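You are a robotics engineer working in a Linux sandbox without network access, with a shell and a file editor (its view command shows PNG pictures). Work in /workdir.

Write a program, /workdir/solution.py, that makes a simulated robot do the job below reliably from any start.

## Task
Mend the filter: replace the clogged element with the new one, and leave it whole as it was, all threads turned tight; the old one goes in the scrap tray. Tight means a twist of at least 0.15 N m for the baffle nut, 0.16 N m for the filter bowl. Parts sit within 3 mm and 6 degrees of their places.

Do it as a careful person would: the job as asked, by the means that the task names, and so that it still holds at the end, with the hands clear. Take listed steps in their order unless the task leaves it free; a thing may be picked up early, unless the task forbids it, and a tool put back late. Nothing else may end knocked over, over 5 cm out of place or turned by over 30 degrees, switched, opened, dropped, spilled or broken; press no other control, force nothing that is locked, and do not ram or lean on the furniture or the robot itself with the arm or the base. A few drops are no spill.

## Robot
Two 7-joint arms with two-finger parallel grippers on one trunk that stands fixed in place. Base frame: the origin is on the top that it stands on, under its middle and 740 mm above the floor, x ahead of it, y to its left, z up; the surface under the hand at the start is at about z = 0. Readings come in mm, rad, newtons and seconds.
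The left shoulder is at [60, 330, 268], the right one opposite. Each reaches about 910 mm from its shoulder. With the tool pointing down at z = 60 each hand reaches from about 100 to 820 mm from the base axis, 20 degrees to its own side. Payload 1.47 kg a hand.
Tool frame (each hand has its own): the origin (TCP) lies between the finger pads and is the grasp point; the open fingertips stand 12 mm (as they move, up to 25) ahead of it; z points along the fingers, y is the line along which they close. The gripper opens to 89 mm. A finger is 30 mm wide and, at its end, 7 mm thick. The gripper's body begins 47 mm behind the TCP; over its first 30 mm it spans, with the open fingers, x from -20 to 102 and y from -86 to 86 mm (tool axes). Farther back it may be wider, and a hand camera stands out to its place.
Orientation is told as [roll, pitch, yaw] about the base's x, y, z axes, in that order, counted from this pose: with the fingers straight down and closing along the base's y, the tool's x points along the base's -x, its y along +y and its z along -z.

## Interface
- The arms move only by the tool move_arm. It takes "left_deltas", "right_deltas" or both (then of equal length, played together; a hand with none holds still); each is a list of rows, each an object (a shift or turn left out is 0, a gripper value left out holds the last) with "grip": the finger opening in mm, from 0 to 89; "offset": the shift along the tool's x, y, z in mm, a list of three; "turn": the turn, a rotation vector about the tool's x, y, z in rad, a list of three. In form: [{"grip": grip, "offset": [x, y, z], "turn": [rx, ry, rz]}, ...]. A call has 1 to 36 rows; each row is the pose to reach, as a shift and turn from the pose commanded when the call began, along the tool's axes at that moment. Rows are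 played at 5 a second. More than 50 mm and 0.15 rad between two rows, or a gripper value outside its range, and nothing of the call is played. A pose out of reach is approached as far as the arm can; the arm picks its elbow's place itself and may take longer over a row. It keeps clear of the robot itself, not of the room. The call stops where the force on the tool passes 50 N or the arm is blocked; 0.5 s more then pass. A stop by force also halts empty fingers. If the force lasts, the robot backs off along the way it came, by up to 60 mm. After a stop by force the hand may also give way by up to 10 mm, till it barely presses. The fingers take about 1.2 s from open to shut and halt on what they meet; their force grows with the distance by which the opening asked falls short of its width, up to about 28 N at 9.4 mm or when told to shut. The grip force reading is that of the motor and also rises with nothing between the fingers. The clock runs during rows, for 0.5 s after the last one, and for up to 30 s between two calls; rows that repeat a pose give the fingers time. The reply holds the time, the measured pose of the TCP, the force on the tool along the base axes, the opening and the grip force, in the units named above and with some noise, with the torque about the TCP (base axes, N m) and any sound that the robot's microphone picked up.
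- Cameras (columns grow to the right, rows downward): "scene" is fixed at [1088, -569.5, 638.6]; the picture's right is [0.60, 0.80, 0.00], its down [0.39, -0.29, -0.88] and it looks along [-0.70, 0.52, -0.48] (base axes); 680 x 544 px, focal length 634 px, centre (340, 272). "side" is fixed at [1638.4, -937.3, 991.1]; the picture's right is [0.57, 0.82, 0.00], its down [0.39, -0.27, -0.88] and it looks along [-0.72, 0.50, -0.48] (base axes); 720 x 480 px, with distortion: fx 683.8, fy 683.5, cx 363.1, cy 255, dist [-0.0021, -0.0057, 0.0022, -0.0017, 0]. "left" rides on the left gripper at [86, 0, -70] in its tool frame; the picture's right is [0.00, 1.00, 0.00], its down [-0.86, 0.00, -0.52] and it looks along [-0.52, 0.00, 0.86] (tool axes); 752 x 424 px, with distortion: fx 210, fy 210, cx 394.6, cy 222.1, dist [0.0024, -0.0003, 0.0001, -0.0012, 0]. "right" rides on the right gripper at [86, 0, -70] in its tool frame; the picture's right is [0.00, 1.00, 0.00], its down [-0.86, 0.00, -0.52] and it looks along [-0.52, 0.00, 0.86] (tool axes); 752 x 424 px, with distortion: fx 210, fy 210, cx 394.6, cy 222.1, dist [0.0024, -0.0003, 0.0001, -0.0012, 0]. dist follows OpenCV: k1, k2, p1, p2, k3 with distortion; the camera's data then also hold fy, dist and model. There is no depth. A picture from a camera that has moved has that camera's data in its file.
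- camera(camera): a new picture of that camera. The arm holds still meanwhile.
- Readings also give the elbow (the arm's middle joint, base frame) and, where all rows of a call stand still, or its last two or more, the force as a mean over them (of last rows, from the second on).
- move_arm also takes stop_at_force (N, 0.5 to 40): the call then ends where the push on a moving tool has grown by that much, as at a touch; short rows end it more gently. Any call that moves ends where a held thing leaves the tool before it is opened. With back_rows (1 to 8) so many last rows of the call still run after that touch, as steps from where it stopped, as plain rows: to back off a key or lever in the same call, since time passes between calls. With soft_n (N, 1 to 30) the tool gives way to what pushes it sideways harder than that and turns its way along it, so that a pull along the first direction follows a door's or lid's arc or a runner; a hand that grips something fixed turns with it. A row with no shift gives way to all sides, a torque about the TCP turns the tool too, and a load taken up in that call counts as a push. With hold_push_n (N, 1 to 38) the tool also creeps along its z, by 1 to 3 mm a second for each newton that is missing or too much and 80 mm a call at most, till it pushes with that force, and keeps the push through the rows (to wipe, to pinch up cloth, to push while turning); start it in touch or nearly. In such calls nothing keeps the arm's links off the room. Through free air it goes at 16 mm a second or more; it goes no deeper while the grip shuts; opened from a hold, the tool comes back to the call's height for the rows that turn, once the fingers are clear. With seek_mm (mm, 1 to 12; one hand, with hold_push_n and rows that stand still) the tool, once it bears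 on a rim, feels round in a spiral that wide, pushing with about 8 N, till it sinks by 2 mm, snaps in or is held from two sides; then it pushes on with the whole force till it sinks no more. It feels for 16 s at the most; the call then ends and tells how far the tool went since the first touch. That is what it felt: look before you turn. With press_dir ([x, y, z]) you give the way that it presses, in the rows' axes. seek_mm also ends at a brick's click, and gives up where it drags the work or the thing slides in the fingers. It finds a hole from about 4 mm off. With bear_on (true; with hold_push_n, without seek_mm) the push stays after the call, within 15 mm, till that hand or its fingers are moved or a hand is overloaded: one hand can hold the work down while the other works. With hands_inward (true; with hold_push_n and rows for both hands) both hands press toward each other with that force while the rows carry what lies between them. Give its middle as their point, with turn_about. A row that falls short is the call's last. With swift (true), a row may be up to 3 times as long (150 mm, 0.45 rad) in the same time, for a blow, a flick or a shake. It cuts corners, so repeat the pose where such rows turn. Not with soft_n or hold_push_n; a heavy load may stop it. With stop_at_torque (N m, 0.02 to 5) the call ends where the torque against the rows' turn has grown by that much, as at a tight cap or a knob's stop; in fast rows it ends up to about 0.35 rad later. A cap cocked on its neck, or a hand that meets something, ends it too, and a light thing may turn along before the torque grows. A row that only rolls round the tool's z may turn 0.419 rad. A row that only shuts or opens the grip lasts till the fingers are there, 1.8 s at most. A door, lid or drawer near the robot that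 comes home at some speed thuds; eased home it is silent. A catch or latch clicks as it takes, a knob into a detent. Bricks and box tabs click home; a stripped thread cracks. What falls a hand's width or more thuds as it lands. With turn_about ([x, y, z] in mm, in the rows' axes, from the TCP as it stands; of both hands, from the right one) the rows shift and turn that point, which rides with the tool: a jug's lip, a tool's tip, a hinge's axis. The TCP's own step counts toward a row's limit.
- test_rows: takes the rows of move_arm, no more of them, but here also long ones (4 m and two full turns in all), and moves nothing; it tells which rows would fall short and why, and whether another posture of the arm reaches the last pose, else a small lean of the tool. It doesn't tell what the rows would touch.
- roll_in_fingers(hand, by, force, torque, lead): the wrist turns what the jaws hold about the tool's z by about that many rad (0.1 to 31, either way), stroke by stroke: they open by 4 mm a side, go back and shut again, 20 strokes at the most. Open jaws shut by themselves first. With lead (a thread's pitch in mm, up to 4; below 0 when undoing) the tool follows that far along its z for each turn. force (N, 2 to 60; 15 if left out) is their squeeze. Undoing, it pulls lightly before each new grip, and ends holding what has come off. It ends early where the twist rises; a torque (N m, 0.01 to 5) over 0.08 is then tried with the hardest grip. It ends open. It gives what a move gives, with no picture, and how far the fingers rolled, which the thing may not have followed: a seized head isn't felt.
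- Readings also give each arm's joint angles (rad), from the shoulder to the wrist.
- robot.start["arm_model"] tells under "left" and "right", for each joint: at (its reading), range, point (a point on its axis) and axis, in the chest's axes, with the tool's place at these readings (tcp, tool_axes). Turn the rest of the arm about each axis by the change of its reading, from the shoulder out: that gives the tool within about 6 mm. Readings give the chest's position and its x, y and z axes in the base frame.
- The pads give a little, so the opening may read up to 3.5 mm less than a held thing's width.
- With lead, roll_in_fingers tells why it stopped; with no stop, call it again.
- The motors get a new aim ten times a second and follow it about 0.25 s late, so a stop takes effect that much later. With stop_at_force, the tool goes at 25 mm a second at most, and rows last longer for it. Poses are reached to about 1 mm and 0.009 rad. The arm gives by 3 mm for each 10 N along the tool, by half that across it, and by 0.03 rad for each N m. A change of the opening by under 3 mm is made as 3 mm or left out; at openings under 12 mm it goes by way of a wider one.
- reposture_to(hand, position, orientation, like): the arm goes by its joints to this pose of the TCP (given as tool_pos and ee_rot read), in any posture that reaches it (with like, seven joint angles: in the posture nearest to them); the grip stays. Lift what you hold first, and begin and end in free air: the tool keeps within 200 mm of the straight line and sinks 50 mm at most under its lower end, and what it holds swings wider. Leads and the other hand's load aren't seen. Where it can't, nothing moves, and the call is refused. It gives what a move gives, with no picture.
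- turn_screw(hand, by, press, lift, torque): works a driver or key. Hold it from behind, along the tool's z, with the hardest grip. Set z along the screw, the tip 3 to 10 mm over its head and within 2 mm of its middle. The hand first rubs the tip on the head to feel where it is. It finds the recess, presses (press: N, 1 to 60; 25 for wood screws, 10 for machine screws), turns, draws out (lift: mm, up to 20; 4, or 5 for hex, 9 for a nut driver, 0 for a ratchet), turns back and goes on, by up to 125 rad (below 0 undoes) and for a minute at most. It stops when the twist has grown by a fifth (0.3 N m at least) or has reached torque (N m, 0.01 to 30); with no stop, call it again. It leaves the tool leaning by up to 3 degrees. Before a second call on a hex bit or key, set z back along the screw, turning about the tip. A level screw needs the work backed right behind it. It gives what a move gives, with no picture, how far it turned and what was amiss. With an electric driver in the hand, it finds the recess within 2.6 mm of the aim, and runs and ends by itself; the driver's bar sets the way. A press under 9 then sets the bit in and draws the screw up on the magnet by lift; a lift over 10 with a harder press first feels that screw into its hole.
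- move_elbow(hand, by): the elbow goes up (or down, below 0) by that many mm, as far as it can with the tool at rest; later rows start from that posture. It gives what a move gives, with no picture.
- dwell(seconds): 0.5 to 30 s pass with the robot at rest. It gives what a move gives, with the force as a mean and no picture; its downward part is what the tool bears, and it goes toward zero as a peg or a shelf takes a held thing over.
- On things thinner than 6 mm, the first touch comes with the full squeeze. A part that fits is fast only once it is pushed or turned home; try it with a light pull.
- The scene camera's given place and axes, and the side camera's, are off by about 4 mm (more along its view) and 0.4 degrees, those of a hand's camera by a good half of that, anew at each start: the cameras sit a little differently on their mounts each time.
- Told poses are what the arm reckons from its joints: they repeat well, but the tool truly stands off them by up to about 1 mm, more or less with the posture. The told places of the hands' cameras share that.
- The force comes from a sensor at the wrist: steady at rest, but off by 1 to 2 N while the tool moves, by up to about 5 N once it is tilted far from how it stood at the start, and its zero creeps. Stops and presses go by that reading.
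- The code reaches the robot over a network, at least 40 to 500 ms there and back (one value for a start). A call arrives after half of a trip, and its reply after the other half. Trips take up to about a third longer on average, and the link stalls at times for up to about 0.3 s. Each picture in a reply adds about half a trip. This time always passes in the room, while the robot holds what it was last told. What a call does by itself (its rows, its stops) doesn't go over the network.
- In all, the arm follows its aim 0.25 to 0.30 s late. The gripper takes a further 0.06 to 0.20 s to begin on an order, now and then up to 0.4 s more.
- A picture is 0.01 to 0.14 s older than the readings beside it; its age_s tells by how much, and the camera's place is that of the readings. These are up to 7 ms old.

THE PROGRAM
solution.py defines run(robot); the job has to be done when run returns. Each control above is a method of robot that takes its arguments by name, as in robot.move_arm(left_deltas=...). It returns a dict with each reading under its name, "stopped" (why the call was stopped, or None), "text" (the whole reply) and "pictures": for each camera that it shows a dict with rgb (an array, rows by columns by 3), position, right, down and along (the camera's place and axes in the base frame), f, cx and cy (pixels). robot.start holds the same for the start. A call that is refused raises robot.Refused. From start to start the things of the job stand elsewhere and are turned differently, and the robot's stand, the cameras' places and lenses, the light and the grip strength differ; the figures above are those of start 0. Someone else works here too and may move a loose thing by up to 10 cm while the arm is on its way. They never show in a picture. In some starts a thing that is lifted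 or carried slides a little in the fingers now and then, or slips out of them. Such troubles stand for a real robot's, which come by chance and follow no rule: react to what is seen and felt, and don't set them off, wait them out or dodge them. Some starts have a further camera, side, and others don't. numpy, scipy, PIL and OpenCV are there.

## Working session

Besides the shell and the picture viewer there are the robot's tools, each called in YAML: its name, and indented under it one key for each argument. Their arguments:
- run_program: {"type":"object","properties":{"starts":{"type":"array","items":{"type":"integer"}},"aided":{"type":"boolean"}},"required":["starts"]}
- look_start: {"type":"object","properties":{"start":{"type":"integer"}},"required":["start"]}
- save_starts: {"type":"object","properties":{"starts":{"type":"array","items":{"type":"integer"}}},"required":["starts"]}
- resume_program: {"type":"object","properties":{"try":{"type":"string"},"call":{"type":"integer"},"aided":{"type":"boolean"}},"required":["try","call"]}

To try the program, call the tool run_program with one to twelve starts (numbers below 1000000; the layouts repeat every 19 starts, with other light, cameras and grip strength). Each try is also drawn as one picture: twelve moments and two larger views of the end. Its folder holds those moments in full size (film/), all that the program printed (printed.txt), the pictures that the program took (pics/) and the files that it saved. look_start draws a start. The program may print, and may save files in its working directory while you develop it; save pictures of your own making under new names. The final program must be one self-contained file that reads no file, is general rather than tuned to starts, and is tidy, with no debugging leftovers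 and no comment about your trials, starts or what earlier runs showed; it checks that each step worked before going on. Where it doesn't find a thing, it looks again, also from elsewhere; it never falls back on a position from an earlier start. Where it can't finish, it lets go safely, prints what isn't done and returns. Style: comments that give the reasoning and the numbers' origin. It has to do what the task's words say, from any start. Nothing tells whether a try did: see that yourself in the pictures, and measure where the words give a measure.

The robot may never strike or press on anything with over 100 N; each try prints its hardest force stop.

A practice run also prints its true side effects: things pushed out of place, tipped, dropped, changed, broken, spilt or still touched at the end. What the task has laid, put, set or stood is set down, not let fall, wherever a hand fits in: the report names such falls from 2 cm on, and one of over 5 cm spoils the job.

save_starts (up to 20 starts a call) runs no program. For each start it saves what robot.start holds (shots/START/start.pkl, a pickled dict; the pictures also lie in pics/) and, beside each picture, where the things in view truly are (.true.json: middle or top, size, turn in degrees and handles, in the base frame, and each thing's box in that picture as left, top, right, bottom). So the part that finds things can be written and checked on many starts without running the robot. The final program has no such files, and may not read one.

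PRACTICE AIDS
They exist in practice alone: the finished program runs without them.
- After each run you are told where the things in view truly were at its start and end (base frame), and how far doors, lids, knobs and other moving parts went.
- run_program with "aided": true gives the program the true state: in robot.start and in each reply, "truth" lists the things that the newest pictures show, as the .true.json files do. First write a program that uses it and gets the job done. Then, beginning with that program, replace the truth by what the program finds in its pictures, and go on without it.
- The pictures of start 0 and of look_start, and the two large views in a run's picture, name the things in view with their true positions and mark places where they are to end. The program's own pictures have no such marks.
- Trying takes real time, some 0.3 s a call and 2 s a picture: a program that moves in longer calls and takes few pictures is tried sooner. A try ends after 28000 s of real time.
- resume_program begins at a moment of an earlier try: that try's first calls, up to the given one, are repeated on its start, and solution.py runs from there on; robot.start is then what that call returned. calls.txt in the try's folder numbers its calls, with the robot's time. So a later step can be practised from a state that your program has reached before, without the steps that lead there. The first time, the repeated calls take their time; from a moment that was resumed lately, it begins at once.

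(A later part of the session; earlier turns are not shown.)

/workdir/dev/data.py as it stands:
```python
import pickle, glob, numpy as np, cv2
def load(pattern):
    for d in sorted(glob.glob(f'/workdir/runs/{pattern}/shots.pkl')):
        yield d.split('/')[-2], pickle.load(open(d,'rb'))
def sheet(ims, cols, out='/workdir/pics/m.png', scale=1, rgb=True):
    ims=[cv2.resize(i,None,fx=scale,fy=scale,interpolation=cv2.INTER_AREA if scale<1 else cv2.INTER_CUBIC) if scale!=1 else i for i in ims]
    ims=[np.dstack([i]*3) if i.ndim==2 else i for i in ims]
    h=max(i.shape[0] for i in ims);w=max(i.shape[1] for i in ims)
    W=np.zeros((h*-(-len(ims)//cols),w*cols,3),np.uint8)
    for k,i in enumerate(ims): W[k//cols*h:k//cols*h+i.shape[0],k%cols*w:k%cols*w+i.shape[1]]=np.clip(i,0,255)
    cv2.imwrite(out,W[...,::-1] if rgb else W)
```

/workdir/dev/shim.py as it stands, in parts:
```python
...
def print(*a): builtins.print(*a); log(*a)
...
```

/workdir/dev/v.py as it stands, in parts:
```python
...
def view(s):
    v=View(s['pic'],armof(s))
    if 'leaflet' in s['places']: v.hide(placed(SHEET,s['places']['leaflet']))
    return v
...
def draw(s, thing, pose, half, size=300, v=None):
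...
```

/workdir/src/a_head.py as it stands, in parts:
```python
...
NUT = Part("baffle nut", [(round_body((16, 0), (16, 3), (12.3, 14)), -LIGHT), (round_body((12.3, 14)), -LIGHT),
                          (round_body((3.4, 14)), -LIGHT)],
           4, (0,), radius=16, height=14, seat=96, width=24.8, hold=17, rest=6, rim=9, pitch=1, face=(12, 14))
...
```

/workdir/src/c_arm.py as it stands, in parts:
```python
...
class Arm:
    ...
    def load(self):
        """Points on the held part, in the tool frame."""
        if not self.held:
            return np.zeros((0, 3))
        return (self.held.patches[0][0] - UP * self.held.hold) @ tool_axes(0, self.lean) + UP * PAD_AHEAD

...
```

```bash
cd /workdir; for d in runs/029_*; do echo -n "$d: "; grep -E "^-- roll .*bowl -" $d/log.txt | sed -E 's/-- roll (left|right) (filter|baffle) bowl //; s/cpu.*//; s/ 30 -> //; s/it has come off.*\)/OFF)/' | cut -c1-40 | tr '\n' ' '; echo; done | cut -c1-330; awk '/>> take_off .* filter bowl/{f=1} f' runs/029_start123/log.txt | grep -E "roll \[|height_of|Setback" | cut -c1-230 | head -30
```

```text
runs/029_start114: -17.35(12.24,)  -5.11(5.11,)  -6.28(4.89,OFF)  
runs/029_start115: -17.35(12.93,)  -4.42(4.42,)  -6.28(5.08,OFF)  
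runs/029_start116: -17.35(12.76,)  -4.59(4.59,)  -6.28(6.28,)  -6.28(6.21,OFF)  
runs/029_start117: -17.35(13.11,)  -4.24(4.24,)  -6.28(2.09,OFF)  
runs/029_start118: -17.35(12.93,)  -4.42(4.42,)  -6.28(1.92,OFF)  
runs/029_start119: -17.35(12.58,)  -4.77(4.76,)  -6.28(4.71,OFF)  
runs/029_start120: -17.35(13.11,)  -4.24(4.24,)  -6.28(5.25,OFF)  
runs/029_start121: -17.35(12.93,)  -4.42(4.42,)  -6.28(5.06,OFF)  
runs/029_start122: -17.35(12.76,)  -4.59(4.59,)  -6.28(5.11,it turns too hard, or the str -6.28(4.59,it turns too hard, or the str -6.28(5.25,)  -6.28(6.28,OFF)  
runs/029_start123: -17.35(12.76,)  -4.59(4.59,)  -6.28(4.75,it turns too hard, or the str -6.28(3.19,it turns too hard, or the str -6.28(5.57,)  -6.28(6.28,)  -6.28(6.28,)  -6.28(6.25,OFF)  
runs/029_start131: -17.35(16.07,)  -1.28(1.27,)  -6.28(4.01,OFF)  
runs/029_start132: -17.35(12.93,)  -4.42(4.42,)  -6.28(1.96,it turns too hard, or the str -6.28(3.56,it turns too hard, or the str -6.28(3.51,OFF)  
-- height_of left filter bowl [598.22, 55.72, 125.0, 2.67, 0.0] 11 -> -1.4 cpu 0.0
  144.4 l roll [598.8, 56.1, 128.5] roll=6.47 t=0.01 w=67.8 F=[0.1, 0.0, 0.4] J=[1.0, -0.7, 0.5] ['fingers rolled: -12.758', 'strokes: 6']
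  179.4 l roll [598.6, 56.3, 131.0] roll=4.78 t=-0.01 w=67.8 F=[0.3, -0.2, 0.8] J=[0.7, -0.3, 0.2] ['fingers rolled: -4.59', 'strokes: 3']
  221.4 l roll [595.3, 55.4, 133.1] roll=3.94 t=-0.01 w=68.8 F=[0.2, 0.0, 0.3] J=[0.5, -0.1, 0.1] ['fingers rolled: -4.747', 'strokes: 5', 'stopped: it turns too hard, or the strokes slip, at about 0.91 N m']
Setback: the filter bowl doesn't come off its thread.
-- height_of left filter bowl [598.22, 55.72, 125.0, 2.67, 0.0] 11 -> 4.7 cpu 0.0
  281.2 l roll [599.0, 56.5, 132.9] roll=3.74 t=-0.00 w=68.5 F=[0.2, 0.1, 0.6] J=[0.5, -0.0, 0.0] ['fingers rolled: -3.194', 'strokes: 5', 'stopped: it turns too hard, or the strokes slip, at about 0.89 N m']
Setback: the filter bowl doesn't come off its thread.
-- height_of left filter bowl [598.22, 55.72, 125.0, 2.67, 0.0] 11 -> 4.6 cpu 0.0
  373.6 l roll [598.4, 56.7, 133.4] roll=2.38 t=-0.00 w=68.8 F=[0.1, 0.2, -0.2] J=[0.3, 0.2, -0.1] ['fingers rolled: -5.568', 'strokes: 7']
Setback: the filter bowl doesn't come off its thread.
-- height_of left filter bowl [598.22, 55.72, 125.0, 2.67, 0.0] 11 -> 4.5 cpu 0.0
  471.5 l roll [598.2, 55.7, 132.5] roll=1.00 t=0.01 w=69.1 F=[0.2, 0.0, 0.1] J=[0.1, 0.5, -0.3] ['fingers rolled: -6.283', 'strokes: 8']
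Setback: the filter bowl doesn't come off its thread.
-- height_of left filter bowl [598.22, 55.72, 125.0, 2.67, 0.0] 11 -> 4.7 cpu 0.0
  566.2 l roll [599.7, 56.7, 134.5] roll=1.06 t=0.01 w=69.4 F=[0.3, -0.1, 0.5] J=[0.1, 0.5, -0.3] ['fingers rolled: -6.283', 'strokes: 7']
Setback: the filter bowl doesn't come off its thread.
-- height_of left filter bowl [598.22, 55.72, 125.0, 2.67, 0.0] 11 -> 4.8 cpu 0.0
  645.0 l roll [598.8, 56.6, 137.3] roll=3.06 t=-0.01 w=46.7 F=[0.2, -0.1, -0.5] J=[0.3, 0.2, -0.1] ['fingers rolled: -6.248', 'strokes: 6', 'stopped: it has come off its thread and is still held']
-- height_of left baffle nut [598.22, 55.72, 125.0, 2.67, 0.0] 9 -> -1.4 cpu 0.0
  743.0 l roll [598.5, 56.0, 126.6] roll=6.28 t=-0.00 w=37.8 F=[0.1, 0.0, -0.2] J=[0.8, -0.4, 0.2] ['fingers rolled: -15.708', 'strokes: 6']
  806.4 l roll [598.8, 56.1, 128.2] roll=6.28 t=0.01 w=37.1 F=[0.2, -0.1, 0.0] J=[0.8, -0.4, 0.2] ['fingers rolled: -12.566', 'strokes: 5']
  854.0 l roll [598.9, 55.9, 129.3] roll=4.79 t=0.01 w=35.8 F=[0.6, 0.2, -0.8] J=[0.6, -0.1, 0.1] ['fingers rolled: -7.924', 'strokes: 4']
  872.9 l roll [599.7, 55.8, 134.5] roll=6.01 t=0.01 w=23.7 F=[0.5, 0.2, 0.1] J=[0.7, -0.3, 0.2] ['fingers rolled: -4.363', 'strokes: 2', 'stopped: it has come off its thread and is still held']
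  1037.7 l roll [598.3, 56.4, 128.8] roll=-0.01 t=-0.00 w=35.8 F=[0.3, 0.8, -0.3] J=[-0.1, 0.7, -0.5] ['fingers rolled: 18.85', 'strokes: 7']
  1100.4 l roll [598.8, 56.0, 127.6] roll=-0.02 t=-0.00 w=35.8 F=[0.2, 0.9, 0.1] J=[-0.1, 0.7, -0.5] ['fingers rolled: 15.708', 'strokes: 6']
  1135.1 l roll [598.7, 56.2, 126.5] roll=2.94 t=0.00 w=35.8 F=[0.4, 0.9, -0.1] J=[0.3, 0.2, -0.1] ['fingers rolled: 3.194', 'strokes: 4', 'stopped: the twist at the wrist rose to the torque asked for']
  1147.9 l roll [598.9, 56.0, 126.4] roll=2.79 t=0.00 w=35.8 F=[0.5, 0.3, 0.2] J=[0.3, 0.2, -0.1] ['fingers rolled: 0.017', 'strokes: 2', 'stopped: the twist at the wrist rose to the torque asked for']
  1160.5 l roll [599.0, 55.8, 126.2] roll=2.74 t=0.01 w=35.8 F=[0.4, 0.9, -0.6] J=[0.3, 0.2, -0.1] ['fingers rolled: 0.017', 'strokes: 2', 'stopped: the twist at the wrist rose to the torque asked for']
-- height_of left baffle nut [598.22, 55.72, 125.0, 2.67, 0.0] 9 -> -1.5 cpu 0.0
```

```bash
cd /workdir && grep -A12 ">> snap_home" runs/029_start118/log.txt | cut -c1-200;  grep -A12 ">> snap_home" runs/029_start119/log.txt | cut -c1-200; grep -A10 ">> snap_home" runs/029_start120/log.txt | cut -c1-200
```

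```text
>> snap_home right bowl guard [313.53, -181.45, 116.0, 3.67, 0.0] 0
  913.6 r move [312.8, -181.1, 146.5] roll=3.14 t=0.00 w=66.0 F=[-0.3, -0.2, 0.1] J=[0.4, 0.2, 0.1] 
  915.1 r move [312.9, -181.1, 146.7] roll=3.14 t=0.00 w=46.8 F=[-0.1, -0.6, 0.2] J=[0.4, 0.2, 0.1] 
  916.1 r move [313.9, -181.6, 139.5] roll=3.15 t=-0.00 w=46.8 F=[-0.4, -0.2, 0.3] J=[0.4, 0.2, 0.1] 
  918.4 r move [314.4, -181.1, 136.6] roll=3.14 t=0.00 w=48.8 F=[-5.9, -5.0, 18.7] J=[0.4, 0.2, 0.1] ['heard: snap']
  919.7 r move [313.6, -181.4, 137.5] roll=3.14 t=-0.00 w=46.8 F=[-0.2, -0.2, 0.9] J=[0.4, 0.2, 0.1] ['stopped in row 4 (right hand): the held thing left the tool; the commanded pose is now the measur
  921.2 r move [313.6, -181.4, 137.5] roll=3.14 t=-0.00 w=66.0 F=[-0.3, -0.3, 0.3] J=[0.4, 0.2, 0.1] 
  923.0 r move [313.1, -181.4, 197.0] roll=3.14 t=-0.00 w=66.0 F=[-0.3, 0.0, 0.1] J=[0.3, 0.2, 0.1] 
The filter is mended.
  927.5 r move [401.9, -406.1, 539.5] roll=3.14 t=0.00 w=88.8 F=[-0.2, -0.2, 0.0] J=[-0.0, -0.2, -0.0] 
-- go_to [401.53, -406.52, 540.0] 540.0 3.14 -> True cpu 0.0
CPU 15.446021054
>> snap_home left bowl guard [600.65, 57.7, 116.0, 2.68, 0.0] 0
  974.4 l move [600.8, 58.2, 146.4] roll=3.14 t=0.00 w=65.5 F=[-0.4, -0.3, -0.8] J=[0.3, 0.2, -0.1] 
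  975.9 l move [600.8, 57.7, 146.6] roll=3.15 t=0.00 w=46.7 F=[-0.6, -1.2, -0.6] J=[0.3, 0.2, -0.1] 
  977.0 l move [600.1, 57.7, 139.4] roll=3.14 t=-0.01 w=46.7 F=[-0.6, -1.2, -0.4] J=[0.3, 0.2, -0.1] 
  979.3 l move [601.7, 57.1, 137.5] roll=3.14 t=0.00 w=48.8 F=[-7.0, 2.5, 17.9] J=[0.3, 0.2, -0.1] 
  981.6 l move [601.3, 56.7, 136.6] roll=3.14 t=0.00 w=48.8 F=[-10.3, 4.2, 20.4] J=[0.3, 0.2, -0.1] ['heard: snap']
  983.4 l move [600.6, 57.5, 137.4] roll=3.14 t=-0.01 w=46.7 F=[-0.2, -0.8, 0.1] J=[0.3, 0.2, -0.1] ['stopped in row 6 (left hand): the held thing left the tool; the commanded pose is now the measured
  984.9 l move [600.6, 57.5, 137.4] roll=3.14 t=-0.01 w=66.0 F=[-0.1, -0.7, -1.1] J=[0.3, 0.2, -0.1] 
  986.8 l move [600.7, 57.9, 196.8] roll=3.14 t=0.00 w=66.0 F=[-0.1, -0.6, -1.0] J=[0.3, 0.2, -0.1] 
The filter is mended.
  991.5 l move [362.7, 152.3, 540.9] roll=3.15 t=-0.00 w=88.8 F=[0.1, -0.5, -1.1] J=[0.3, 0.2, 0.0] 
-- go_to [362.77, 154.41, 540.0] 540.0 3.14 -> True cpu 0.0
CPU 23.96548473
>> snap_home right bowl guard [192.94, -150.31, 116.0, 4.08, 0.0] 0
  958.7 r move [192.8, -150.6, 146.2] roll=3.15 t=0.00 w=66.0 F=[-0.2, 0.3, -0.1] J=[0.7, 0.3, 0.3] 
  960.1 r move [192.9, -150.4, 147.1] roll=3.15 t=0.00 w=47.3 F=[-0.2, 0.4, -0.2] J=[0.7, 0.3, 0.3] 
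  961.1 r move [192.4, -150.9, 138.7] roll=3.14 t=0.00 w=47.3 F=[-0.4, 0.3, -0.1] J=[0.7, 0.3, 0.3] 
  963.3 r move [193.8, -148.5, 137.2] roll=3.14 t=0.00 w=48.8 F=[-3.2, -4.4, 17.6] J=[0.7, 0.3, 0.3] 
  965.5 r move [194.1, -148.7, 137.0] roll=3.14 t=0.00 w=49.3 F=[-5.4, -5.8, 22.1] J=[0.7, 0.3, 0.3] 
  967.7 r move [193.7, -148.5, 137.0] roll=3.14 t=0.01 w=49.3 F=[-3.0, -4.4, 21.4] J=[0.7, 0.3, 0.3] 
  969.9 r move [194.1, -148.7, 136.8] roll=3.14 t=0.01 w=49.9 F=[-5.5, -6.1, 26.3] J=[0.7, 0.3, 0.3] 
  971.2 r move [193.6, -149.8, 137.8] roll=3.14 t=-0.00 w=47.3 F=[-0.7, 0.3, 0.2] J=[0.7, 0.3, 0.3] ['stopped in row 4 (right hand): the held thing left the tool; the commanded pose is now the measure
  972.6 r move [193.6, -149.8, 137.7] roll=3.14 t=-0.00 w=66.0 F=[-0.4, 0.5, -0.2] J=[0.7, 0.3, 0.3] 
  974.5 r move [192.9, -150.9, 197.1] roll=3.14 t=0.00 w=66.0 F=[-0.4, 0.2, -0.1] J=[0.6, 0.2, 0.2] 
--
>> snap_home right bowl guard [192.94, -150.31, 116.0, 4.08, 0.0] 0
  1101.8 r move [192.4, -150.5, 147.1] roll=3.14 t=0.00 w=66.4 F=[-0.5, 0.5, 0.0] J=[0.6, 0.4, 0.3] 
  1103.2 r move [192.4, -150.5, 147.1] roll=3.14 t=0.00 w=47.3 F=[-0.5, 0.5, 0.0] J=[0.6, 0.4, 0.3] 
  1104.3 r move [192.8, -150.3, 139.7] roll=3.14 t=0.00 w=47.3 F=[-0.5, 0.4, 0.2] J=[0.6, 0.4, 0.3] 
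  1106.5 r move [194.0, -148.9, 137.0] roll=3.14 t=0.00 w=48.8 F=[-3.8, -2.9, 17.8] J=[0.6, 0.4, 0.3] 
  1108.7 r move [194.1, -148.9, 136.9] roll=3.14 t=0.00 w=49.5 F=[-5.0, -4.5, 21.1] J=[0.6, 0.4, 0.3] 
  1110.9 r move [194.3, -148.8, 136.7] roll=3.14 t=-0.00 w=49.9 F=[-6.7, -6.4, 25.5] J=[0.6, 0.4, 0.3] 
  1113.1 r move [194.4, -148.7, 136.6] roll=3.14 t=-0.00 w=50.4 F=[-7.7, -7.6, 28.0] J=[0.6, 0.4, 0.3] 
  1114.5 r move [193.2, -150.6, 137.6] roll=3.14 t=-0.00 w=47.3 F=[-0.5, 0.7, 0.9] J=[0.6, 0.4, 0.3] ['stopped in row 4 (right hand): the held thing left the tool; the commanded pose is now the measur
  1115.9 r move [193.2, -150.6, 137.6] roll=3.14 t=-0.00 w=66.4 F=[-0.3, 0.5, 0.2] J=[0.6, 0.4, 0.3] 
  1117.7 r move [193.4, -150.3, 196.9] roll=3.14 t=0.00 w=66.4 F=[-0.5, 0.6, 0.1] J=[0.6, 0.3, 0.3] 
--
>> snap_home right bowl guard [192.94, -150.31, 116.0, 4.08, 0.0] 0
  1243.9 r move [192.7, -150.3, 147.1] roll=3.14 t=0.00 w=66.0 F=[-0.3, 0.4, 0.2] J=[0.5, 0.5, 0.4] 
  1245.3 r move [192.7, -150.3, 147.1] roll=3.14 t=0.00 w=47.3 F=[-0.3, 0.3, 0.2] J=[0.5, 0.5, 0.4] 
  1246.3 r move [192.8, -150.2, 139.0] roll=3.14 t=0.00 w=47.3 F=[-0.1, 0.4, 1.0] J=[0.5, 0.5, 0.5] 
  1248.6 r move [193.5, -149.5, 137.8] roll=3.14 t=0.00 w=48.8 F=[-3.9, -5.8, 18.2] J=[0.5, 0.5, 0.5] 
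  1250.8 r move [193.2, -149.9, 136.9] roll=3.14 t=0.00 w=49.3 F=[-4.6, -8.0, 20.7] J=[0.5, 0.5, 0.5] ['heard: snap']
  1252.1 r move [192.8, -150.6, 138.3] roll=3.14 t=0.00 w=47.3 F=[-0.1, 0.3, 0.4] J=[0.5, 0.5, 0.5] ['stopped in row 4 (right hand): the held thing left the tool; the commanded pose is now the measure
  1253.5 r move [192.9, -150.5, 138.3] roll=3.14 t=0.00 w=66.4 F=[-0.3, 0.3, 0.4] J=[0.5, 0.5, 0.5] 
  1255.3 r move [192.9, -150.7, 196.7] roll=3.14 t=-0.00 w=66.4 F=[-0.3, 0.4, 0.1] J=[0.4, 0.4, 0.4] 
The filter is mended.
  1259.6 r move [389.8, -212.2, 539.9] roll=3.15 t=0.00 w=88.9 F=[-0.1, 0.4, 0.4] J=[0.0, 0.2, 0.0] 
```

```bash
cd /workdir && awk '/>> mount baffle nut/{f=1} f' runs/029_start116/log.txt | cut -c1-170 | head -36; awk '/>> set_aside baffle nut/{f=1} f' runs/029_start116/log.txt | grep -A14 put_down | cut -c1-170 | head -30
```

```text
>> mount baffle nut
>> locate baffle nut
>> pick left baffle nut _
-- plan _ 120 48.8 -> [580.57, -80.12, 29.0, 2.47, 0.0] cpu 0.0
  649.4 l move [580.9, -80.3, 149.3] roll=3.15 t=0.00 w=48.9 F=[0.1, -0.8, 0.0] J=[0.5, 0.2, -0.2] 
   shot 20
   fit baffle nut [580.04, -82.59, 0.0, 0.0, 0.0] d [-0.53, -2.46, 0.0] s=0.30
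   search baffle nut 3178 [592.58, -93.57, 0.0, 0.0, 0.0] s=0.25
Setback: the baffle nut isn't where it was.
>> back_off
  652.4 l move [581.0, -80.2, 149.2] roll=3.14 t=0.00 w=62.7 F=[0.2, -0.8, 0.1] J=[0.5, 0.2, -0.2] 
  655.0 l move [581.2, -80.3, 250.6] roll=3.15 t=0.00 w=62.7 F=[0.2, -1.1, 0.3] J=[0.6, 0.2, -0.2] 
>> mount baffle nut
>> locate baffle nut
  656.6 l move [580.9, -80.2, 259.4] roll=3.14 t=0.00 w=88.8 F=[0.3, -0.8, 0.1] J=[0.6, 0.2, -0.2] 
-- go_to [581.23, -80.3, 238.6] 260 3.14 -> True cpu 0.0
   shot 21
   search baffle nut 6864 [715.52, -19.17, 0.0, 0.0, 0.0] s=0.24
  663.0 l move [581.5, -80.8, 260.3] roll=1.60 t=0.00 w=88.8 F=[0.3, -1.0, -0.3] J=[0.5, 0.4, -0.3] 
-- go_to [581.23, -80.3, 238.6] 260 1.6 -> True cpu 0.0
   shot 22
   search baffle nut 6864 [579.33, -82.13, 0.0, 0.0, 0.0] s=0.55
>> pick left baffle nut _
-- plan _ 120 48.8 -> [579.33, -82.13, 29.0, 2.47, 0.0] cpu 0.0
  669.3 l move [579.0, -81.5, 148.7] roll=3.14 t=-0.01 w=48.9 F=[0.1, -1.0, 0.3] J=[0.6, 0.2, -0.1] 
   shot 23
   fit baffle nut [580.02, -82.27, 0.0, 0.0, 0.0] d [0.69, -0.14, 0.0] s=0.30
   search baffle nut 3161 [590.87, -94.44, 0.0, 0.0, 0.0] s=0.23
Setback: the baffle nut isn't where it was.
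>> back_off
  672.3 l move [579.0, -81.4, 148.8] roll=3.14 t=-0.01 w=62.7 F=[-0.2, -0.9, 0.3] J=[0.6, 0.2, -0.1] 
  675.0 l move [578.4, -81.8, 250.3] roll=3.14 t=-0.01 w=62.7 F=[0.4, -0.8, 0.1] J=[0.6, 0.2, -0.1] 
>> unwind
  676.6 l move [576.8, -80.2, 300.4] roll=3.14 t=-0.00 w=62.7 F=[0.3, -0.5, 0.0] J=[0.6, 0.2, -0.1] ['left hand out of reach, approached as far as the arm can: row 4 (row
  678.9 l repo [491.1, -12.5, 448.8] roll=3.14 t=-0.00 w=62.7 F=[0.4, -0.9, 0.0] J=[0.7, 0.0, -0.0] 
>> mount baffle nut
>> put_down left _
-- plan _ 120 36.8 -> [579.67, -82.7, 29.0, 2.47, 0.0] cpu 0.0
  563.4 l move [579.8, -82.7, 148.7] roll=3.15 t=-0.00 w=23.7 F=[-0.2, 0.1, 0.2] J=[0.5, 0.2, -0.2] 
   shot 10
-- review left None -> False cpu 0.0
  565.9 l move [579.2, -82.7, 58.8] roll=3.14 t=0.00 w=23.7 F=[0.1, -0.3, 0.3] J=[0.5, 0.2, -0.2] 
  568.7 l move [580.0, -82.5, 27.6] roll=3.14 t=0.00 w=23.7 F=[0.5, -0.9, 1.1] J=[0.6, 0.2, -0.2] ["stopped in row 10 (left hand): the force on the tool changed by as muc
-- touch [579.67, -82.7, 29.0, 2.47, 0.0] 29.0 -> -1.4 cpu 0.0
  570.1 l move [580.0, -82.5, 27.5] roll=3.14 t=0.00 w=37.2 F=[0.2, -0.7, 0.2] J=[0.6, 0.2, -0.2] 
  572.6 l move [579.8, -83.0, 149.1] roll=3.15 t=-0.00 w=37.2 F=[0.4, -0.3, 0.2] J=[0.5, 0.2, -0.1] 
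   shot 11
   fit baffle nut [580.07, -82.4, 0.0, 0.0, 0.0] d [-0.0, 0.08, 0.0] s=0.30
   search baffle nut 3158 [590.83, -93.72, 0.0, 0.0, 0.0] s=0.24
-- review left baffle nut -> False cpu 0.8
>> scrap clogged element
--
>> put_down left _ scrap tray
-- plan _ 120 37.6 -> [745.75, 42.28, 38.59, 2.74, 0.26] cpu 0.0
  592.2 l move [745.3, 43.0, 158.4] roll=3.14 t=0.26 w=26.7 F=[0.0, -0.8, -0.1] J=[0.3, 0.1, -0.1] 
   shot 12
   fit scrap tray [766.65, 47.84, 0.0, 0.1, 0.0] d [-1.87, 4.86, 0.0] s=0.66
   fit baffle nut [580.53, -80.39, 0.0, 0.0, 0.0] d [0.46, 2.01, 0.0] s=0.69
-- review left scrap tray -> True cpu 0.2
-- plan _ 120 37.6 -> [743.88, 47.02, 38.59, 2.75, 0.26] cpu 0.0
  594.5 l move [744.0, 46.4, 158.1] roll=3.15 t=0.26 w=26.7 F=[0.3, -0.3, 0.1] J=[0.3, 0.1, -0.1] 
   shot 13
   fit scrap tray [766.4, 48.07, 0.0, 0.1, 0.0] d [-0.25, 0.23, 0.0] s=0.66
   fit baffle nut [580.55, -80.26, 0.0, 0.0, 0.0] d [0.02, 0.14, 0.0] s=0.68
-- review left scrap tray -> False cpu 0.2
  597.2 l move [744.2, 47.6, 69.1] roll=3.14 t=0.27 w=26.7 F=[0.1, -0.4, -0.2] J=[0.3, 0.1, -0.1] 
```

```bash
cd /workdir && python3 - <<'E'
import sys; sys.path.insert(0,'dev')
from v import *
name,shots=next(load('029_start116'))
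ims=[]
for i in (20,22):
    s=shots[i]; v=view(s); im=np.array(s['pic']['rgb']).copy(); im[v.clear<1]=im[v.clear<1]//2+(100,0,0); ims.append(im)
    ims.append(draw(s,NUT,(580,-82.4,0,0,0),60,420,v))
print({k:np.round(v,2).tolist() for k,v in shots[20]['places'].items()})
sheet(ims,2)
E
```

```text
{'leaflet': [702.04, -214.3, 0.0, 3.06, 0.0], 'filter': [599.67, 57.3, 0.0, -0.0, 0.0], 'scrap tray': [767.04, 48.05, 0.0, 0.09, 0.0], 'bowl guard': [639.75, 255.1, 0.0, 0.0, 0.0], 'filter bowl': [380.04, 39.52, 0.0, 0.0, 0.0], 'baffle nut': [580.57, -80.12, 0.0, 0.0, 0.0], 'clogged element': [746.8, 45.77, 4.0, 0.0, 0.0]}
```

View /workdir/pics/m.png

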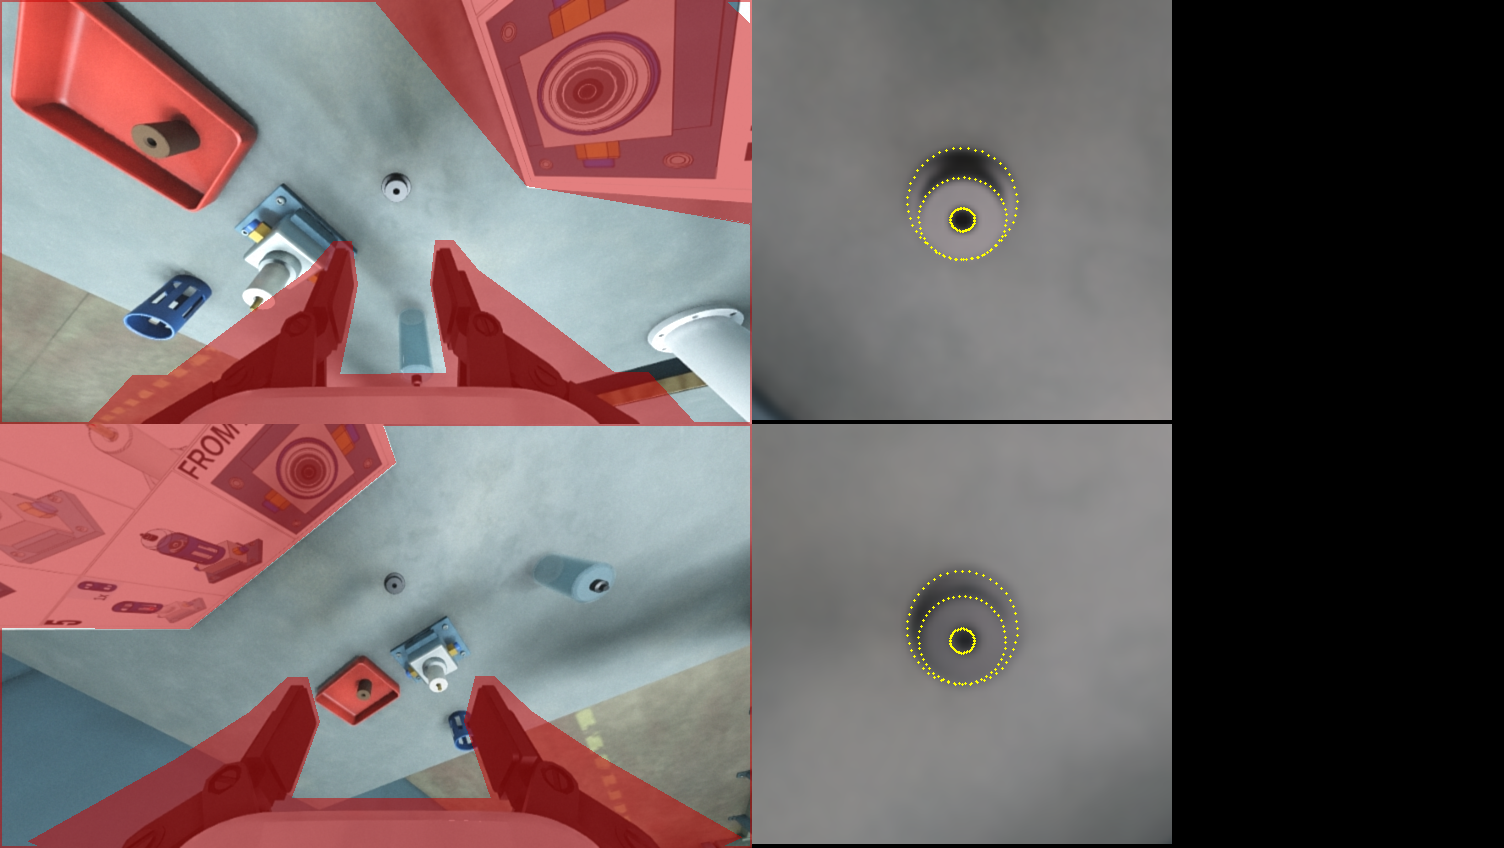

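```bash
cd /workdir; awk '/DROPPED/{f=1} f' runs/029_start123/log.txt | cut -c1-250 | head -22; echo; awk '/DROPPED/{f=1} f' runs/029_start132/log.txt | grep -v "shot\|go_to\|>> locate\|>> scrap" | cut -c1-190 | head -90
```

```text
DROPPED bowl guard from [600. 109. 251.] to ([639.0, 278.0, 27.0], 90)
Setback: the bowl guard slipped out of the fingers.
>> back_off
>> mount bowl guard
>> locate bowl guard
  1331.4 l move [597.8, 68.1, 259.5] roll=3.14 t=0.00 w=52.5 F=[0.8, 0.4, -0.1] J=[0.3, 0.2, -0.1] 
-- go_to [598.2, 68.0, 239.4] 260 3.14 -> True cpu 0.0
   shot 29
   search bowl guard 2570 [646.06, 267.25, 0.0, 0.0, 0.0] s=0.21
   search bowl guard 36038 [625.32, 246.69, 27.0, 1.22, 1.57] s=0.56
>> pick left bowl guard _
-- plan _ 120 78.3 -> None cpu 0.0
>> set_aside bowl guard
>> locate bowl guard
>> pick left bowl guard _
-- plan _ 120 78.3 -> [645.75, 303.1, 37.39, 4.36, -0.52] cpu 0.0
  1338.1 l move [647.0, 303.0, 157.3] roll=4.40 t=-0.53 w=78.4 F=[0.4, 0.5, -0.9] J=[-0.1, -0.1, 0.5] 
   shot 30
   fit bowl guard [626.09, 246.31, 27.0, 1.22, 1.57] d [0.77, -0.37, 0.0] s=0.59
   fit clogged element [764.5, 131.05, 4.0, 0.0, 0.0] d [-0.4, 2.6, 0.0] s=0.47
   search clogged element 2929 [764.49, 131.09, 4.0, 0.0, 0.0] s=0.47
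-- review left bowl guard -> False cpu 0.9

DROPPED clogged element from [214.   7. 160.] to ([388.0, 203.0, 17.0], 0)
Setback: the clogged element slipped out of the fingers.
>> back_off
  606.6 r move [232.5, 57.4, 159.8] roll=3.02 t=0.00 w=14.0 F=[0.2, -0.5, -0.5] J=[1.5, -0.4, -0.0] 
  609.1 r move [232.1, 57.3, 250.3] roll=3.02 t=0.00 w=14.0 F=[0.1, -0.5, -0.4] J=[1.5, -0.3, -0.1] 
  610.6 r move [232.5, 57.0, 259.6] roll=3.14 t=-0.00 w=86.0 F=[0.3, -0.4, -0.6] J=[1.5, -0.3, -0.1] 
   search clogged element 7368 [321.89, -101.87, 0.0, 0.0, 0.0] s=0.39
   search clogged element 33844 [137.55, 103.99, 13.0, 1.26, 1.57] s=0.33
-- plan _ 120 37.6 -> [284.21, 228.61, 39.0, 4.02, 0.0] cpu 0.3
>> pick right clogged element _
-- plan _ 120 49.6 -> [323.1, -104.73, 34.59, 1.97, -0.26] cpu 0.0
  619.3 r move [322.2, -104.2, 154.2] roll=1.26 t=-0.26 w=50.0 F=[0.6, 0.1, -0.6] J=[1.1, -0.5, 0.1] 
   fit clogged element [325.38, -106.43, 0.0, 0.0, 0.0] d [3.49, -4.55, 0.0] s=0.04
   search clogged element 2349 [324.6, 22.97, 0.0, 0.0, 0.0] s=0.26
   search clogged element 10962 [243.48, -27.04, 13.0, 4.61, 1.57] s=0.22
Setback: the clogged element isn't where it was.
>> back_off
  622.3 r move [322.3, -104.1, 154.3] roll=1.26 t=-0.26 w=64.0 F=[0.8, 0.2, -0.6] J=[1.1, -0.5, 0.1] 
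  624.9 r move [322.3, -104.0, 250.2] roll=1.26 t=-0.26 w=64.0 F=[0.6, 0.2, -0.8] J=[1.0, -0.4, 0.1] 
  630.9 r move [322.0, -101.5, 259.5] roll=3.14 t=-0.00 w=88.8 F=[0.3, -0.1, -0.3] J=[1.4, -0.6, -0.3] 
   search clogged element 5868 [219.97, -247.6, 0.0, 0.0, 0.0] s=0.29
   search clogged element 27278 [118.57, -79.64, 13.0, 1.41, 1.57] s=0.24
  637.2 r move [320.7, -101.1, 259.9] roll=1.60 t=0.01 w=88.8 F=[0.4, -0.4, -0.4] J=[1.1, -0.3, -0.2] 
   search clogged element 5868 [294.34, -23.58, 0.0, 0.0, 0.0] s=0.35
   search clogged element 27278 [213.67, -285.06, 13.0, 1.96, 1.57] s=0.22
  646.1 r move [321.0, -101.6, 260.2] roll=4.57 t=0.00 w=88.8 F=[0.4, -0.3, -0.5] J=[1.7, -0.8, -0.5] 
  648.1 r move [321.2, -100.6, 259.7] roll=4.70 t=0.00 w=88.8 F=[0.1, -0.2, -0.4] J=[1.7, -0.8, -0.5] 
   search clogged element 5868 [208.07, -245.52, 0.0, 0.0, 0.0] s=0.29
   search clogged element 27278 [210.35, -271.9, 13.0, 2.57, 1.57] s=0.23
>> survey _
  656.8 l move [344.6, 126.5, 539.8] roll=3.14 t=0.00 w=88.8 F=[-0.3, 0.6, 0.0] J=[0.4, 0.2, 0.0] 
  663.1 r move [404.6, -263.3, 541.3] roll=3.15 t=0.00 w=88.8 F=[0.2, -0.3, -0.3] J=[1.2, -0.7, -0.2] 
   search clogged element 95350 [390.36, 202.8, 0.0, 0.0, 0.0] s=0.31
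   search clogged element 434373 [129.88, 134.25, 13.0, 5.54, 1.57] s=0.31
  672.8 l move [343.6, 125.8, 539.5] roll=2.00 t=0.00 w=88.8 F=[0.1, 0.7, -0.1] J=[0.5, 0.1, 0.0] 
  676.7 r move [403.5, -264.8, 540.0] roll=1.99 t=0.00 w=88.8 F=[0.1, -0.4, -0.2] J=[1.0, -0.6, -0.1] 
   search clogged element 95350 [143.76, 125.65, 0.0, 0.0, 0.0] s=0.26
   search clogged element 434373 [402.21, 201.82, 13.0, 2.96, 1.57] s=0.32
  689.0 l move [344.6, 125.5, 540.7] roll=4.29 t=0.00 w=88.8 F=[0.2, 1.3, 0.0] J=[0.3, 0.3, 0.1] 
  695.7 r move [403.6, -264.8, 539.4] roll=4.30 t=-0.00 w=88.8 F=[0.4, -0.3, -0.4] J=[1.5, -0.9, -0.3] 
   search clogged element 95350 [216.42, 247.8, 4.0, 0.0, 0.0] s=0.33
   search clogged element 434373 [157.4, 80.19, 13.0, 2.28, 1.57] s=0.37
   search clogged element 95350 [216.45, 247.81, 4.0, 0.0, 0.0] s=0.34
   search clogged element 434373 [152.56, 77.94, 13.0, 2.01, 1.57] s=0.36
-- plan _ 120 37.6 -> [282.11, 223.38, 37.6, 4.33, 0.49] cpu 0.5
>> pick right clogged element _
-- plan _ 120 49.6 -> None cpu 0.0
>> pick right clogged element _
-- plan _ 120 49.6 -> None cpu 0.0
>> pick left clogged element _
-- plan _ 120 49.6 -> None cpu 0.0
>> pick left clogged element _
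-- plan _ 120 49.6 -> None cpu 0.0
Setback: the clogged element is out of reach.
>> back_off
  718.1 r move [404.3, -264.0, 260.2] roll=3.14 t=-0.00 w=88.8 F=[0.7, -0.5, -0.3] J=[1.0, -0.7, -0.4] 
   search clogged element 7275 [232.46, -276.02, 0.0, 0.0, 0.0] s=0.34
   search clogged element 33818 [209.81, -283.25, 13.0, 1.92, 1.57] s=0.25
  724.4 r move [403.5, -265.1, 260.2] roll=1.60 t=-0.00 w=88.8 F=[0.5, -0.4, -0.6] J=[0.7, -0.5, -0.2] 
   search clogged element 7275 [224.41, -278.97, 0.0, 0.0, 0.0] s=0.25
   search clogged element 33818 [539.6, -276.76, 13.0, 3.07, 1.57] s=0.24
  733.3 r move [403.5, -264.8, 260.1] roll=4.57 t=0.00 w=88.8 F=[0.4, 0.0, -0.4] J=[1.4, -0.9, -0.6] 
  735.3 r move [403.2, -264.3, 259.7] roll=4.69 t=-0.00 w=88.8 F=[0.6, -0.3, -0.5] J=[1.4, -0.9, -0.6] 
   search clogged element 7275 [217.64, -259.91, 0.0, 0.0, 0.0] s=0.30
   search clogged element 33818 [214.26, -291.94, 13.0, 1.95, 1.57] s=0.26
>> survey _
  740.5 l move [344.7, 126.2, 540.0] roll=3.14 t=0.00 w=88.8 F=[0.3, 0.7, -0.1] J=[0.4, 0.2, 0.0] 
  745.6 r move [404.7, -265.3, 540.0] roll=3.15 t=-0.00 w=88.8 F=[0.6, -0.4, -0.5] J=[1.1, -0.7, -0.2] 
   search clogged element 95350 [140.89, 124.22, 0.0, 0.0, 0.0] s=0.25
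   search clogged element 434373 [153.75, 110.34, 13.0, 2.36, 1.57] s=0.31
  754.8 l move [344.5, 126.2, 539.9] roll=2.00 t=0.00 w=88.8 F=[0.2, 0.7, -0.3] J=[0.5, 0.1, 0.0] 
  758.7 r move [404.6, -264.6, 539.9] roll=2.00 t=0.00 w=88.8 F=[0.7, -0.5, -0.3] J=[0.9, -0.6, -0.1] 
   search clogged element 95350 [217.68, -276.12, 0.0, 0.0, 0.0] s=0.27
   search clogged element 434373 [401.71, 201.47, 13.0, 2.98, 1.57] s=0.31
  770.6 l move [344.6, 125.5, 539.8] roll=4.30 t=-0.00 w=88.8 F=[-0.3, 0.8, 0.0] J=[0.3, 0.3, 0.1] 
  777.3 r move [403.6, -263.9, 540.0] roll=4.30 t=-0.00 w=88.8 F=[0.3, -0.4, -0.5] J=[1.4, -0.8, -0.3] 
   search clogged element 95350 [216.32, 247.97, 4.0, 0.0, 0.0] s=0.32
   search clogged element 434373 [156.8, 80.18, 13.0, 2.27, 1.57] s=0.38
-- plan _ 120 37.6 -> [282.11, 223.38, 37.6, 4.33, 0.49] cpu 0.5
>> pick right clogged element _
-- plan _ 120 49.6 -> None cpu 0.0
>> pick right clogged element _
-- plan _ 120 49.6 -> None cpu 0.0
>> pick left clogged element _
-- plan _ 120 49.6 -> None cpu 0.0
>> pick left clogged element _
-- plan _ 120 49.6 -> None cpu 0.0
Setback: the clogged element is out of reach.
>> back_off
  794.2 l move [343.9, 126.1, 259.7] roll=3.14 t=0.00 w=88.8 F=[-0.2, 0.7, -0.5] J=[0.5, 0.1, 0.0] 
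```

```bash
cd /workdir && awk '/DROPPED/{f=1} f' runs/029_start123/log.txt | grep -v "shot\|go_to\|>> locate\|fit \|search\|review" | cut -c1-330 | sed -n '11,50p'; echo; grep -B9 -m1 "can't get out" runs/029_start132/log.txt | cut -c1-330
```

```text
  1338.1 l move [647.0, 303.0, 157.3] roll=4.40 t=-0.53 w=78.4 F=[0.4, 0.5, -0.9] J=[-0.1, -0.1, 0.5] 
  1340.8 l move [647.0, 301.9, 92.0] roll=4.42 t=-0.53 w=78.4 F=[0.6, 1.1, -0.5] J=[-0.1, -0.1, 0.5] 
  1342.3 l move [647.5, 303.7, 76.7] roll=4.41 t=-0.52 w=78.4 F=[0.5, 0.6, -0.7] J=[-0.1, -0.1, 0.5] 
  1345.1 l move [646.5, 302.4, 37.7] roll=4.41 t=-0.53 w=78.4 F=[0.5, 0.8, -0.3] J=[-0.1, -0.0, 0.5] 
  1346.9 l move [646.6, 302.5, 38.0] roll=4.41 t=-0.53 w=54.1 F=[0.7, 0.8, 0.0] J=[-0.1, -0.0, 0.5] 
  1349.8 l move [646.9, 302.4, 157.4] roll=4.41 t=-0.53 w=54.1 F=[0.5, 1.0, -0.6] J=[-0.1, -0.1, 0.5] 
>> put_down left _
-- plan _ 120 66.3 -> [567.94, 257.2, 60.0, 3.0, 1.05] cpu 0.0
  1356.2 l move [567.3, 254.1, 179.7] roll=3.16 t=1.05 w=54.1 F=[0.4, 0.5, -0.4] J=[0.3, -0.2, -3.1] 
  1357.2 l move [567.4, 254.2, 179.8] roll=3.16 t=1.05 w=54.1 F=[0.4, 0.7, -0.4] J=[0.3, -0.2, -3.1] ['left hand out of reach, approached as far as the arm can: row 1 (row 1: joint 5, 7 at its end (1 is at the shoulder); short by 9.0 mm and 0.017 rad)']
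  1366.3 l move [568.0, 256.8, 59.5] roll=3.15 t=1.05 w=54.1 F=[0.4, 0.7, 0.2] J=[1.8, -1.9, -2.9] ["stopped in row 33 (left hand): the force on the tool changed by as much as was asked; the commanded pose now lies on the row's line, as far along as t"]
-- touch [567.94, 257.2, 60.0, 3.0, 1.05] 60.0 -> -0.5 cpu 0.0
  1367.8 l move [568.0, 256.7, 59.4] roll=3.15 t=1.05 w=65.9 F=[0.5, 0.7, -0.2] J=[1.8, -1.9, -2.9] 
  1370.0 l move [568.0, 257.9, 180.4] roll=3.14 t=1.04 w=65.9 F=[0.6, 0.3, -1.2] J=[1.6, -1.5, -2.5] 
>> pick left bowl guard _
-- plan _ 120 78.3 -> [579.33, 254.41, 66.0, 3.0, 0.0] cpu 0.0
  1373.8 l move [579.1, 253.7, 185.7] roll=3.14 t=0.00 w=78.1 F=[0.9, 0.5, -0.5] J=[2.1, -1.7, -0.8] 
  1375.8 l move [579.9, 253.9, 120.8] roll=3.14 t=0.00 w=78.1 F=[0.8, 0.6, 0.0] J=[2.2, -1.8, -0.9] 
  1377.3 l move [579.9, 254.0, 105.7] roll=3.14 t=0.00 w=78.1 F=[1.0, 0.6, -0.2] J=[2.2, -1.8, -0.9] 
  1380.2 l move [579.8, 254.5, 65.8] roll=3.14 t=-0.00 w=78.1 F=[0.5, 0.6, -0.2] J=[2.3, -1.9, -1.0] 
  1381.8 l move [579.8, 254.5, 66.0] roll=3.14 t=-0.00 w=54.1 F=[0.3, 0.7, 0.1] J=[2.3, -1.9, -1.0] 
-- in_hand left [0.0, 0.0, 66.0] (2.5,2.5) -> [-0.76, 1.24, 66.0] cpu 0.1
  1384.9 l move [579.9, 254.8, 185.9] roll=3.14 t=-0.01 w=54.1 F=[1.0, 0.7, -0.6] J=[2.2, -1.7, -0.8] 
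-- plan _ 127.0 54.3 -> [598.22, 55.72, 116.0, 2.67, 0.0] cpu 0.0
  1388.3 l move [598.5, 55.4, 242.6] roll=3.15 t=0.00 w=54.1 F=[0.6, 0.7, -0.6] J=[2.8, -1.8, -0.8] 
>> unwind
  1390.5 l move [598.1, 56.0, 363.3] roll=3.14 t=-0.00 w=54.1 F=[0.8, 0.6, -0.9] J=[3.1, -1.6, -1.0] ['left hand out of reach, approached as far as the arm can: row 7 (row 7: joint 1 at its end (1 is at the shoulder); short by 20.0 mm and 0.0 rad)']
Setback: reposture_to was refused: it found no way there; nothing moved.
>> back_off
>> mount bowl guard
>> set_aside bowl guard
>> put_down left _
-- plan _ 120 66.3 -> [578.22, 255.72, 66.0, 3.0, 0.0] cpu 0.0
  1394.5 l move [578.8, 255.5, 185.6] roll=3.14 t=0.01 w=54.1 F=[0.8, 0.7, -0.5] J=[2.1, -1.5, -1.1] 
  1396.6 l move [578.1, 255.5, 97.2] roll=3.14 t=0.00 w=54.1 F=[0.7, 0.7, -0.3] J=[2.2, -1.6, -1.2] 
  1399.3 l move [578.1, 256.0, 66.4] roll=3.14 t=-0.00 w=54.1 F=[0.4, 0.3, 0.4] J=[2.2, -1.7, -1.3] ["stopped in row 10 (left hand): the force on the tool changed by as much as was asked; the commanded pose now lies on the row's line, as far along as t"]
-- touch [578.22, 255.72, 66.0, 3.0, 0.0] 66.0 -> 0.4 cpu 0.0
  1400.5 l move [578.1, 256.0, 66.3] roll=3.14 t=-0.00 w=65.9 F=[0.6, 0.6, 0.0] J=[2.2, -1.7, -1.3] 
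  1402.7 l move [577.7, 255.0, 186.4] roll=3.14 t=0.00 w=65.9 F=[0.7, 0.9, -0.2] J=[2.1, -1.5, -1.1] 
>> pick left bowl guard _

>> scrap clogged element
>> locate clogged element
-- go_to [301.07, 66.91, 231.1] 260 3.14 -> False cpu 0.0
-- go_to [301.07, 66.91, 231.1] 260 1.6 -> False cpu 0.0
-- go_to [301.07, 66.91, 231.1] 260 4.7 -> False cpu 0.0
>> survey _
  868.0 l move [345.2, 126.1, 539.7] roll=3.14 t=-0.00 w=88.8 F=[-0.3, 1.0, -0.7] J=[0.6, 0.0, 0.0] 
-- go_to [344.38, 125.98, 540.0] 540.0 3.14 -> True cpu 0.0
-- go_to [403.82, -264.52, 540.0] 540.0 3.14 -> False cpu 0.0
Setback: the right arm can't get out of the way.
```

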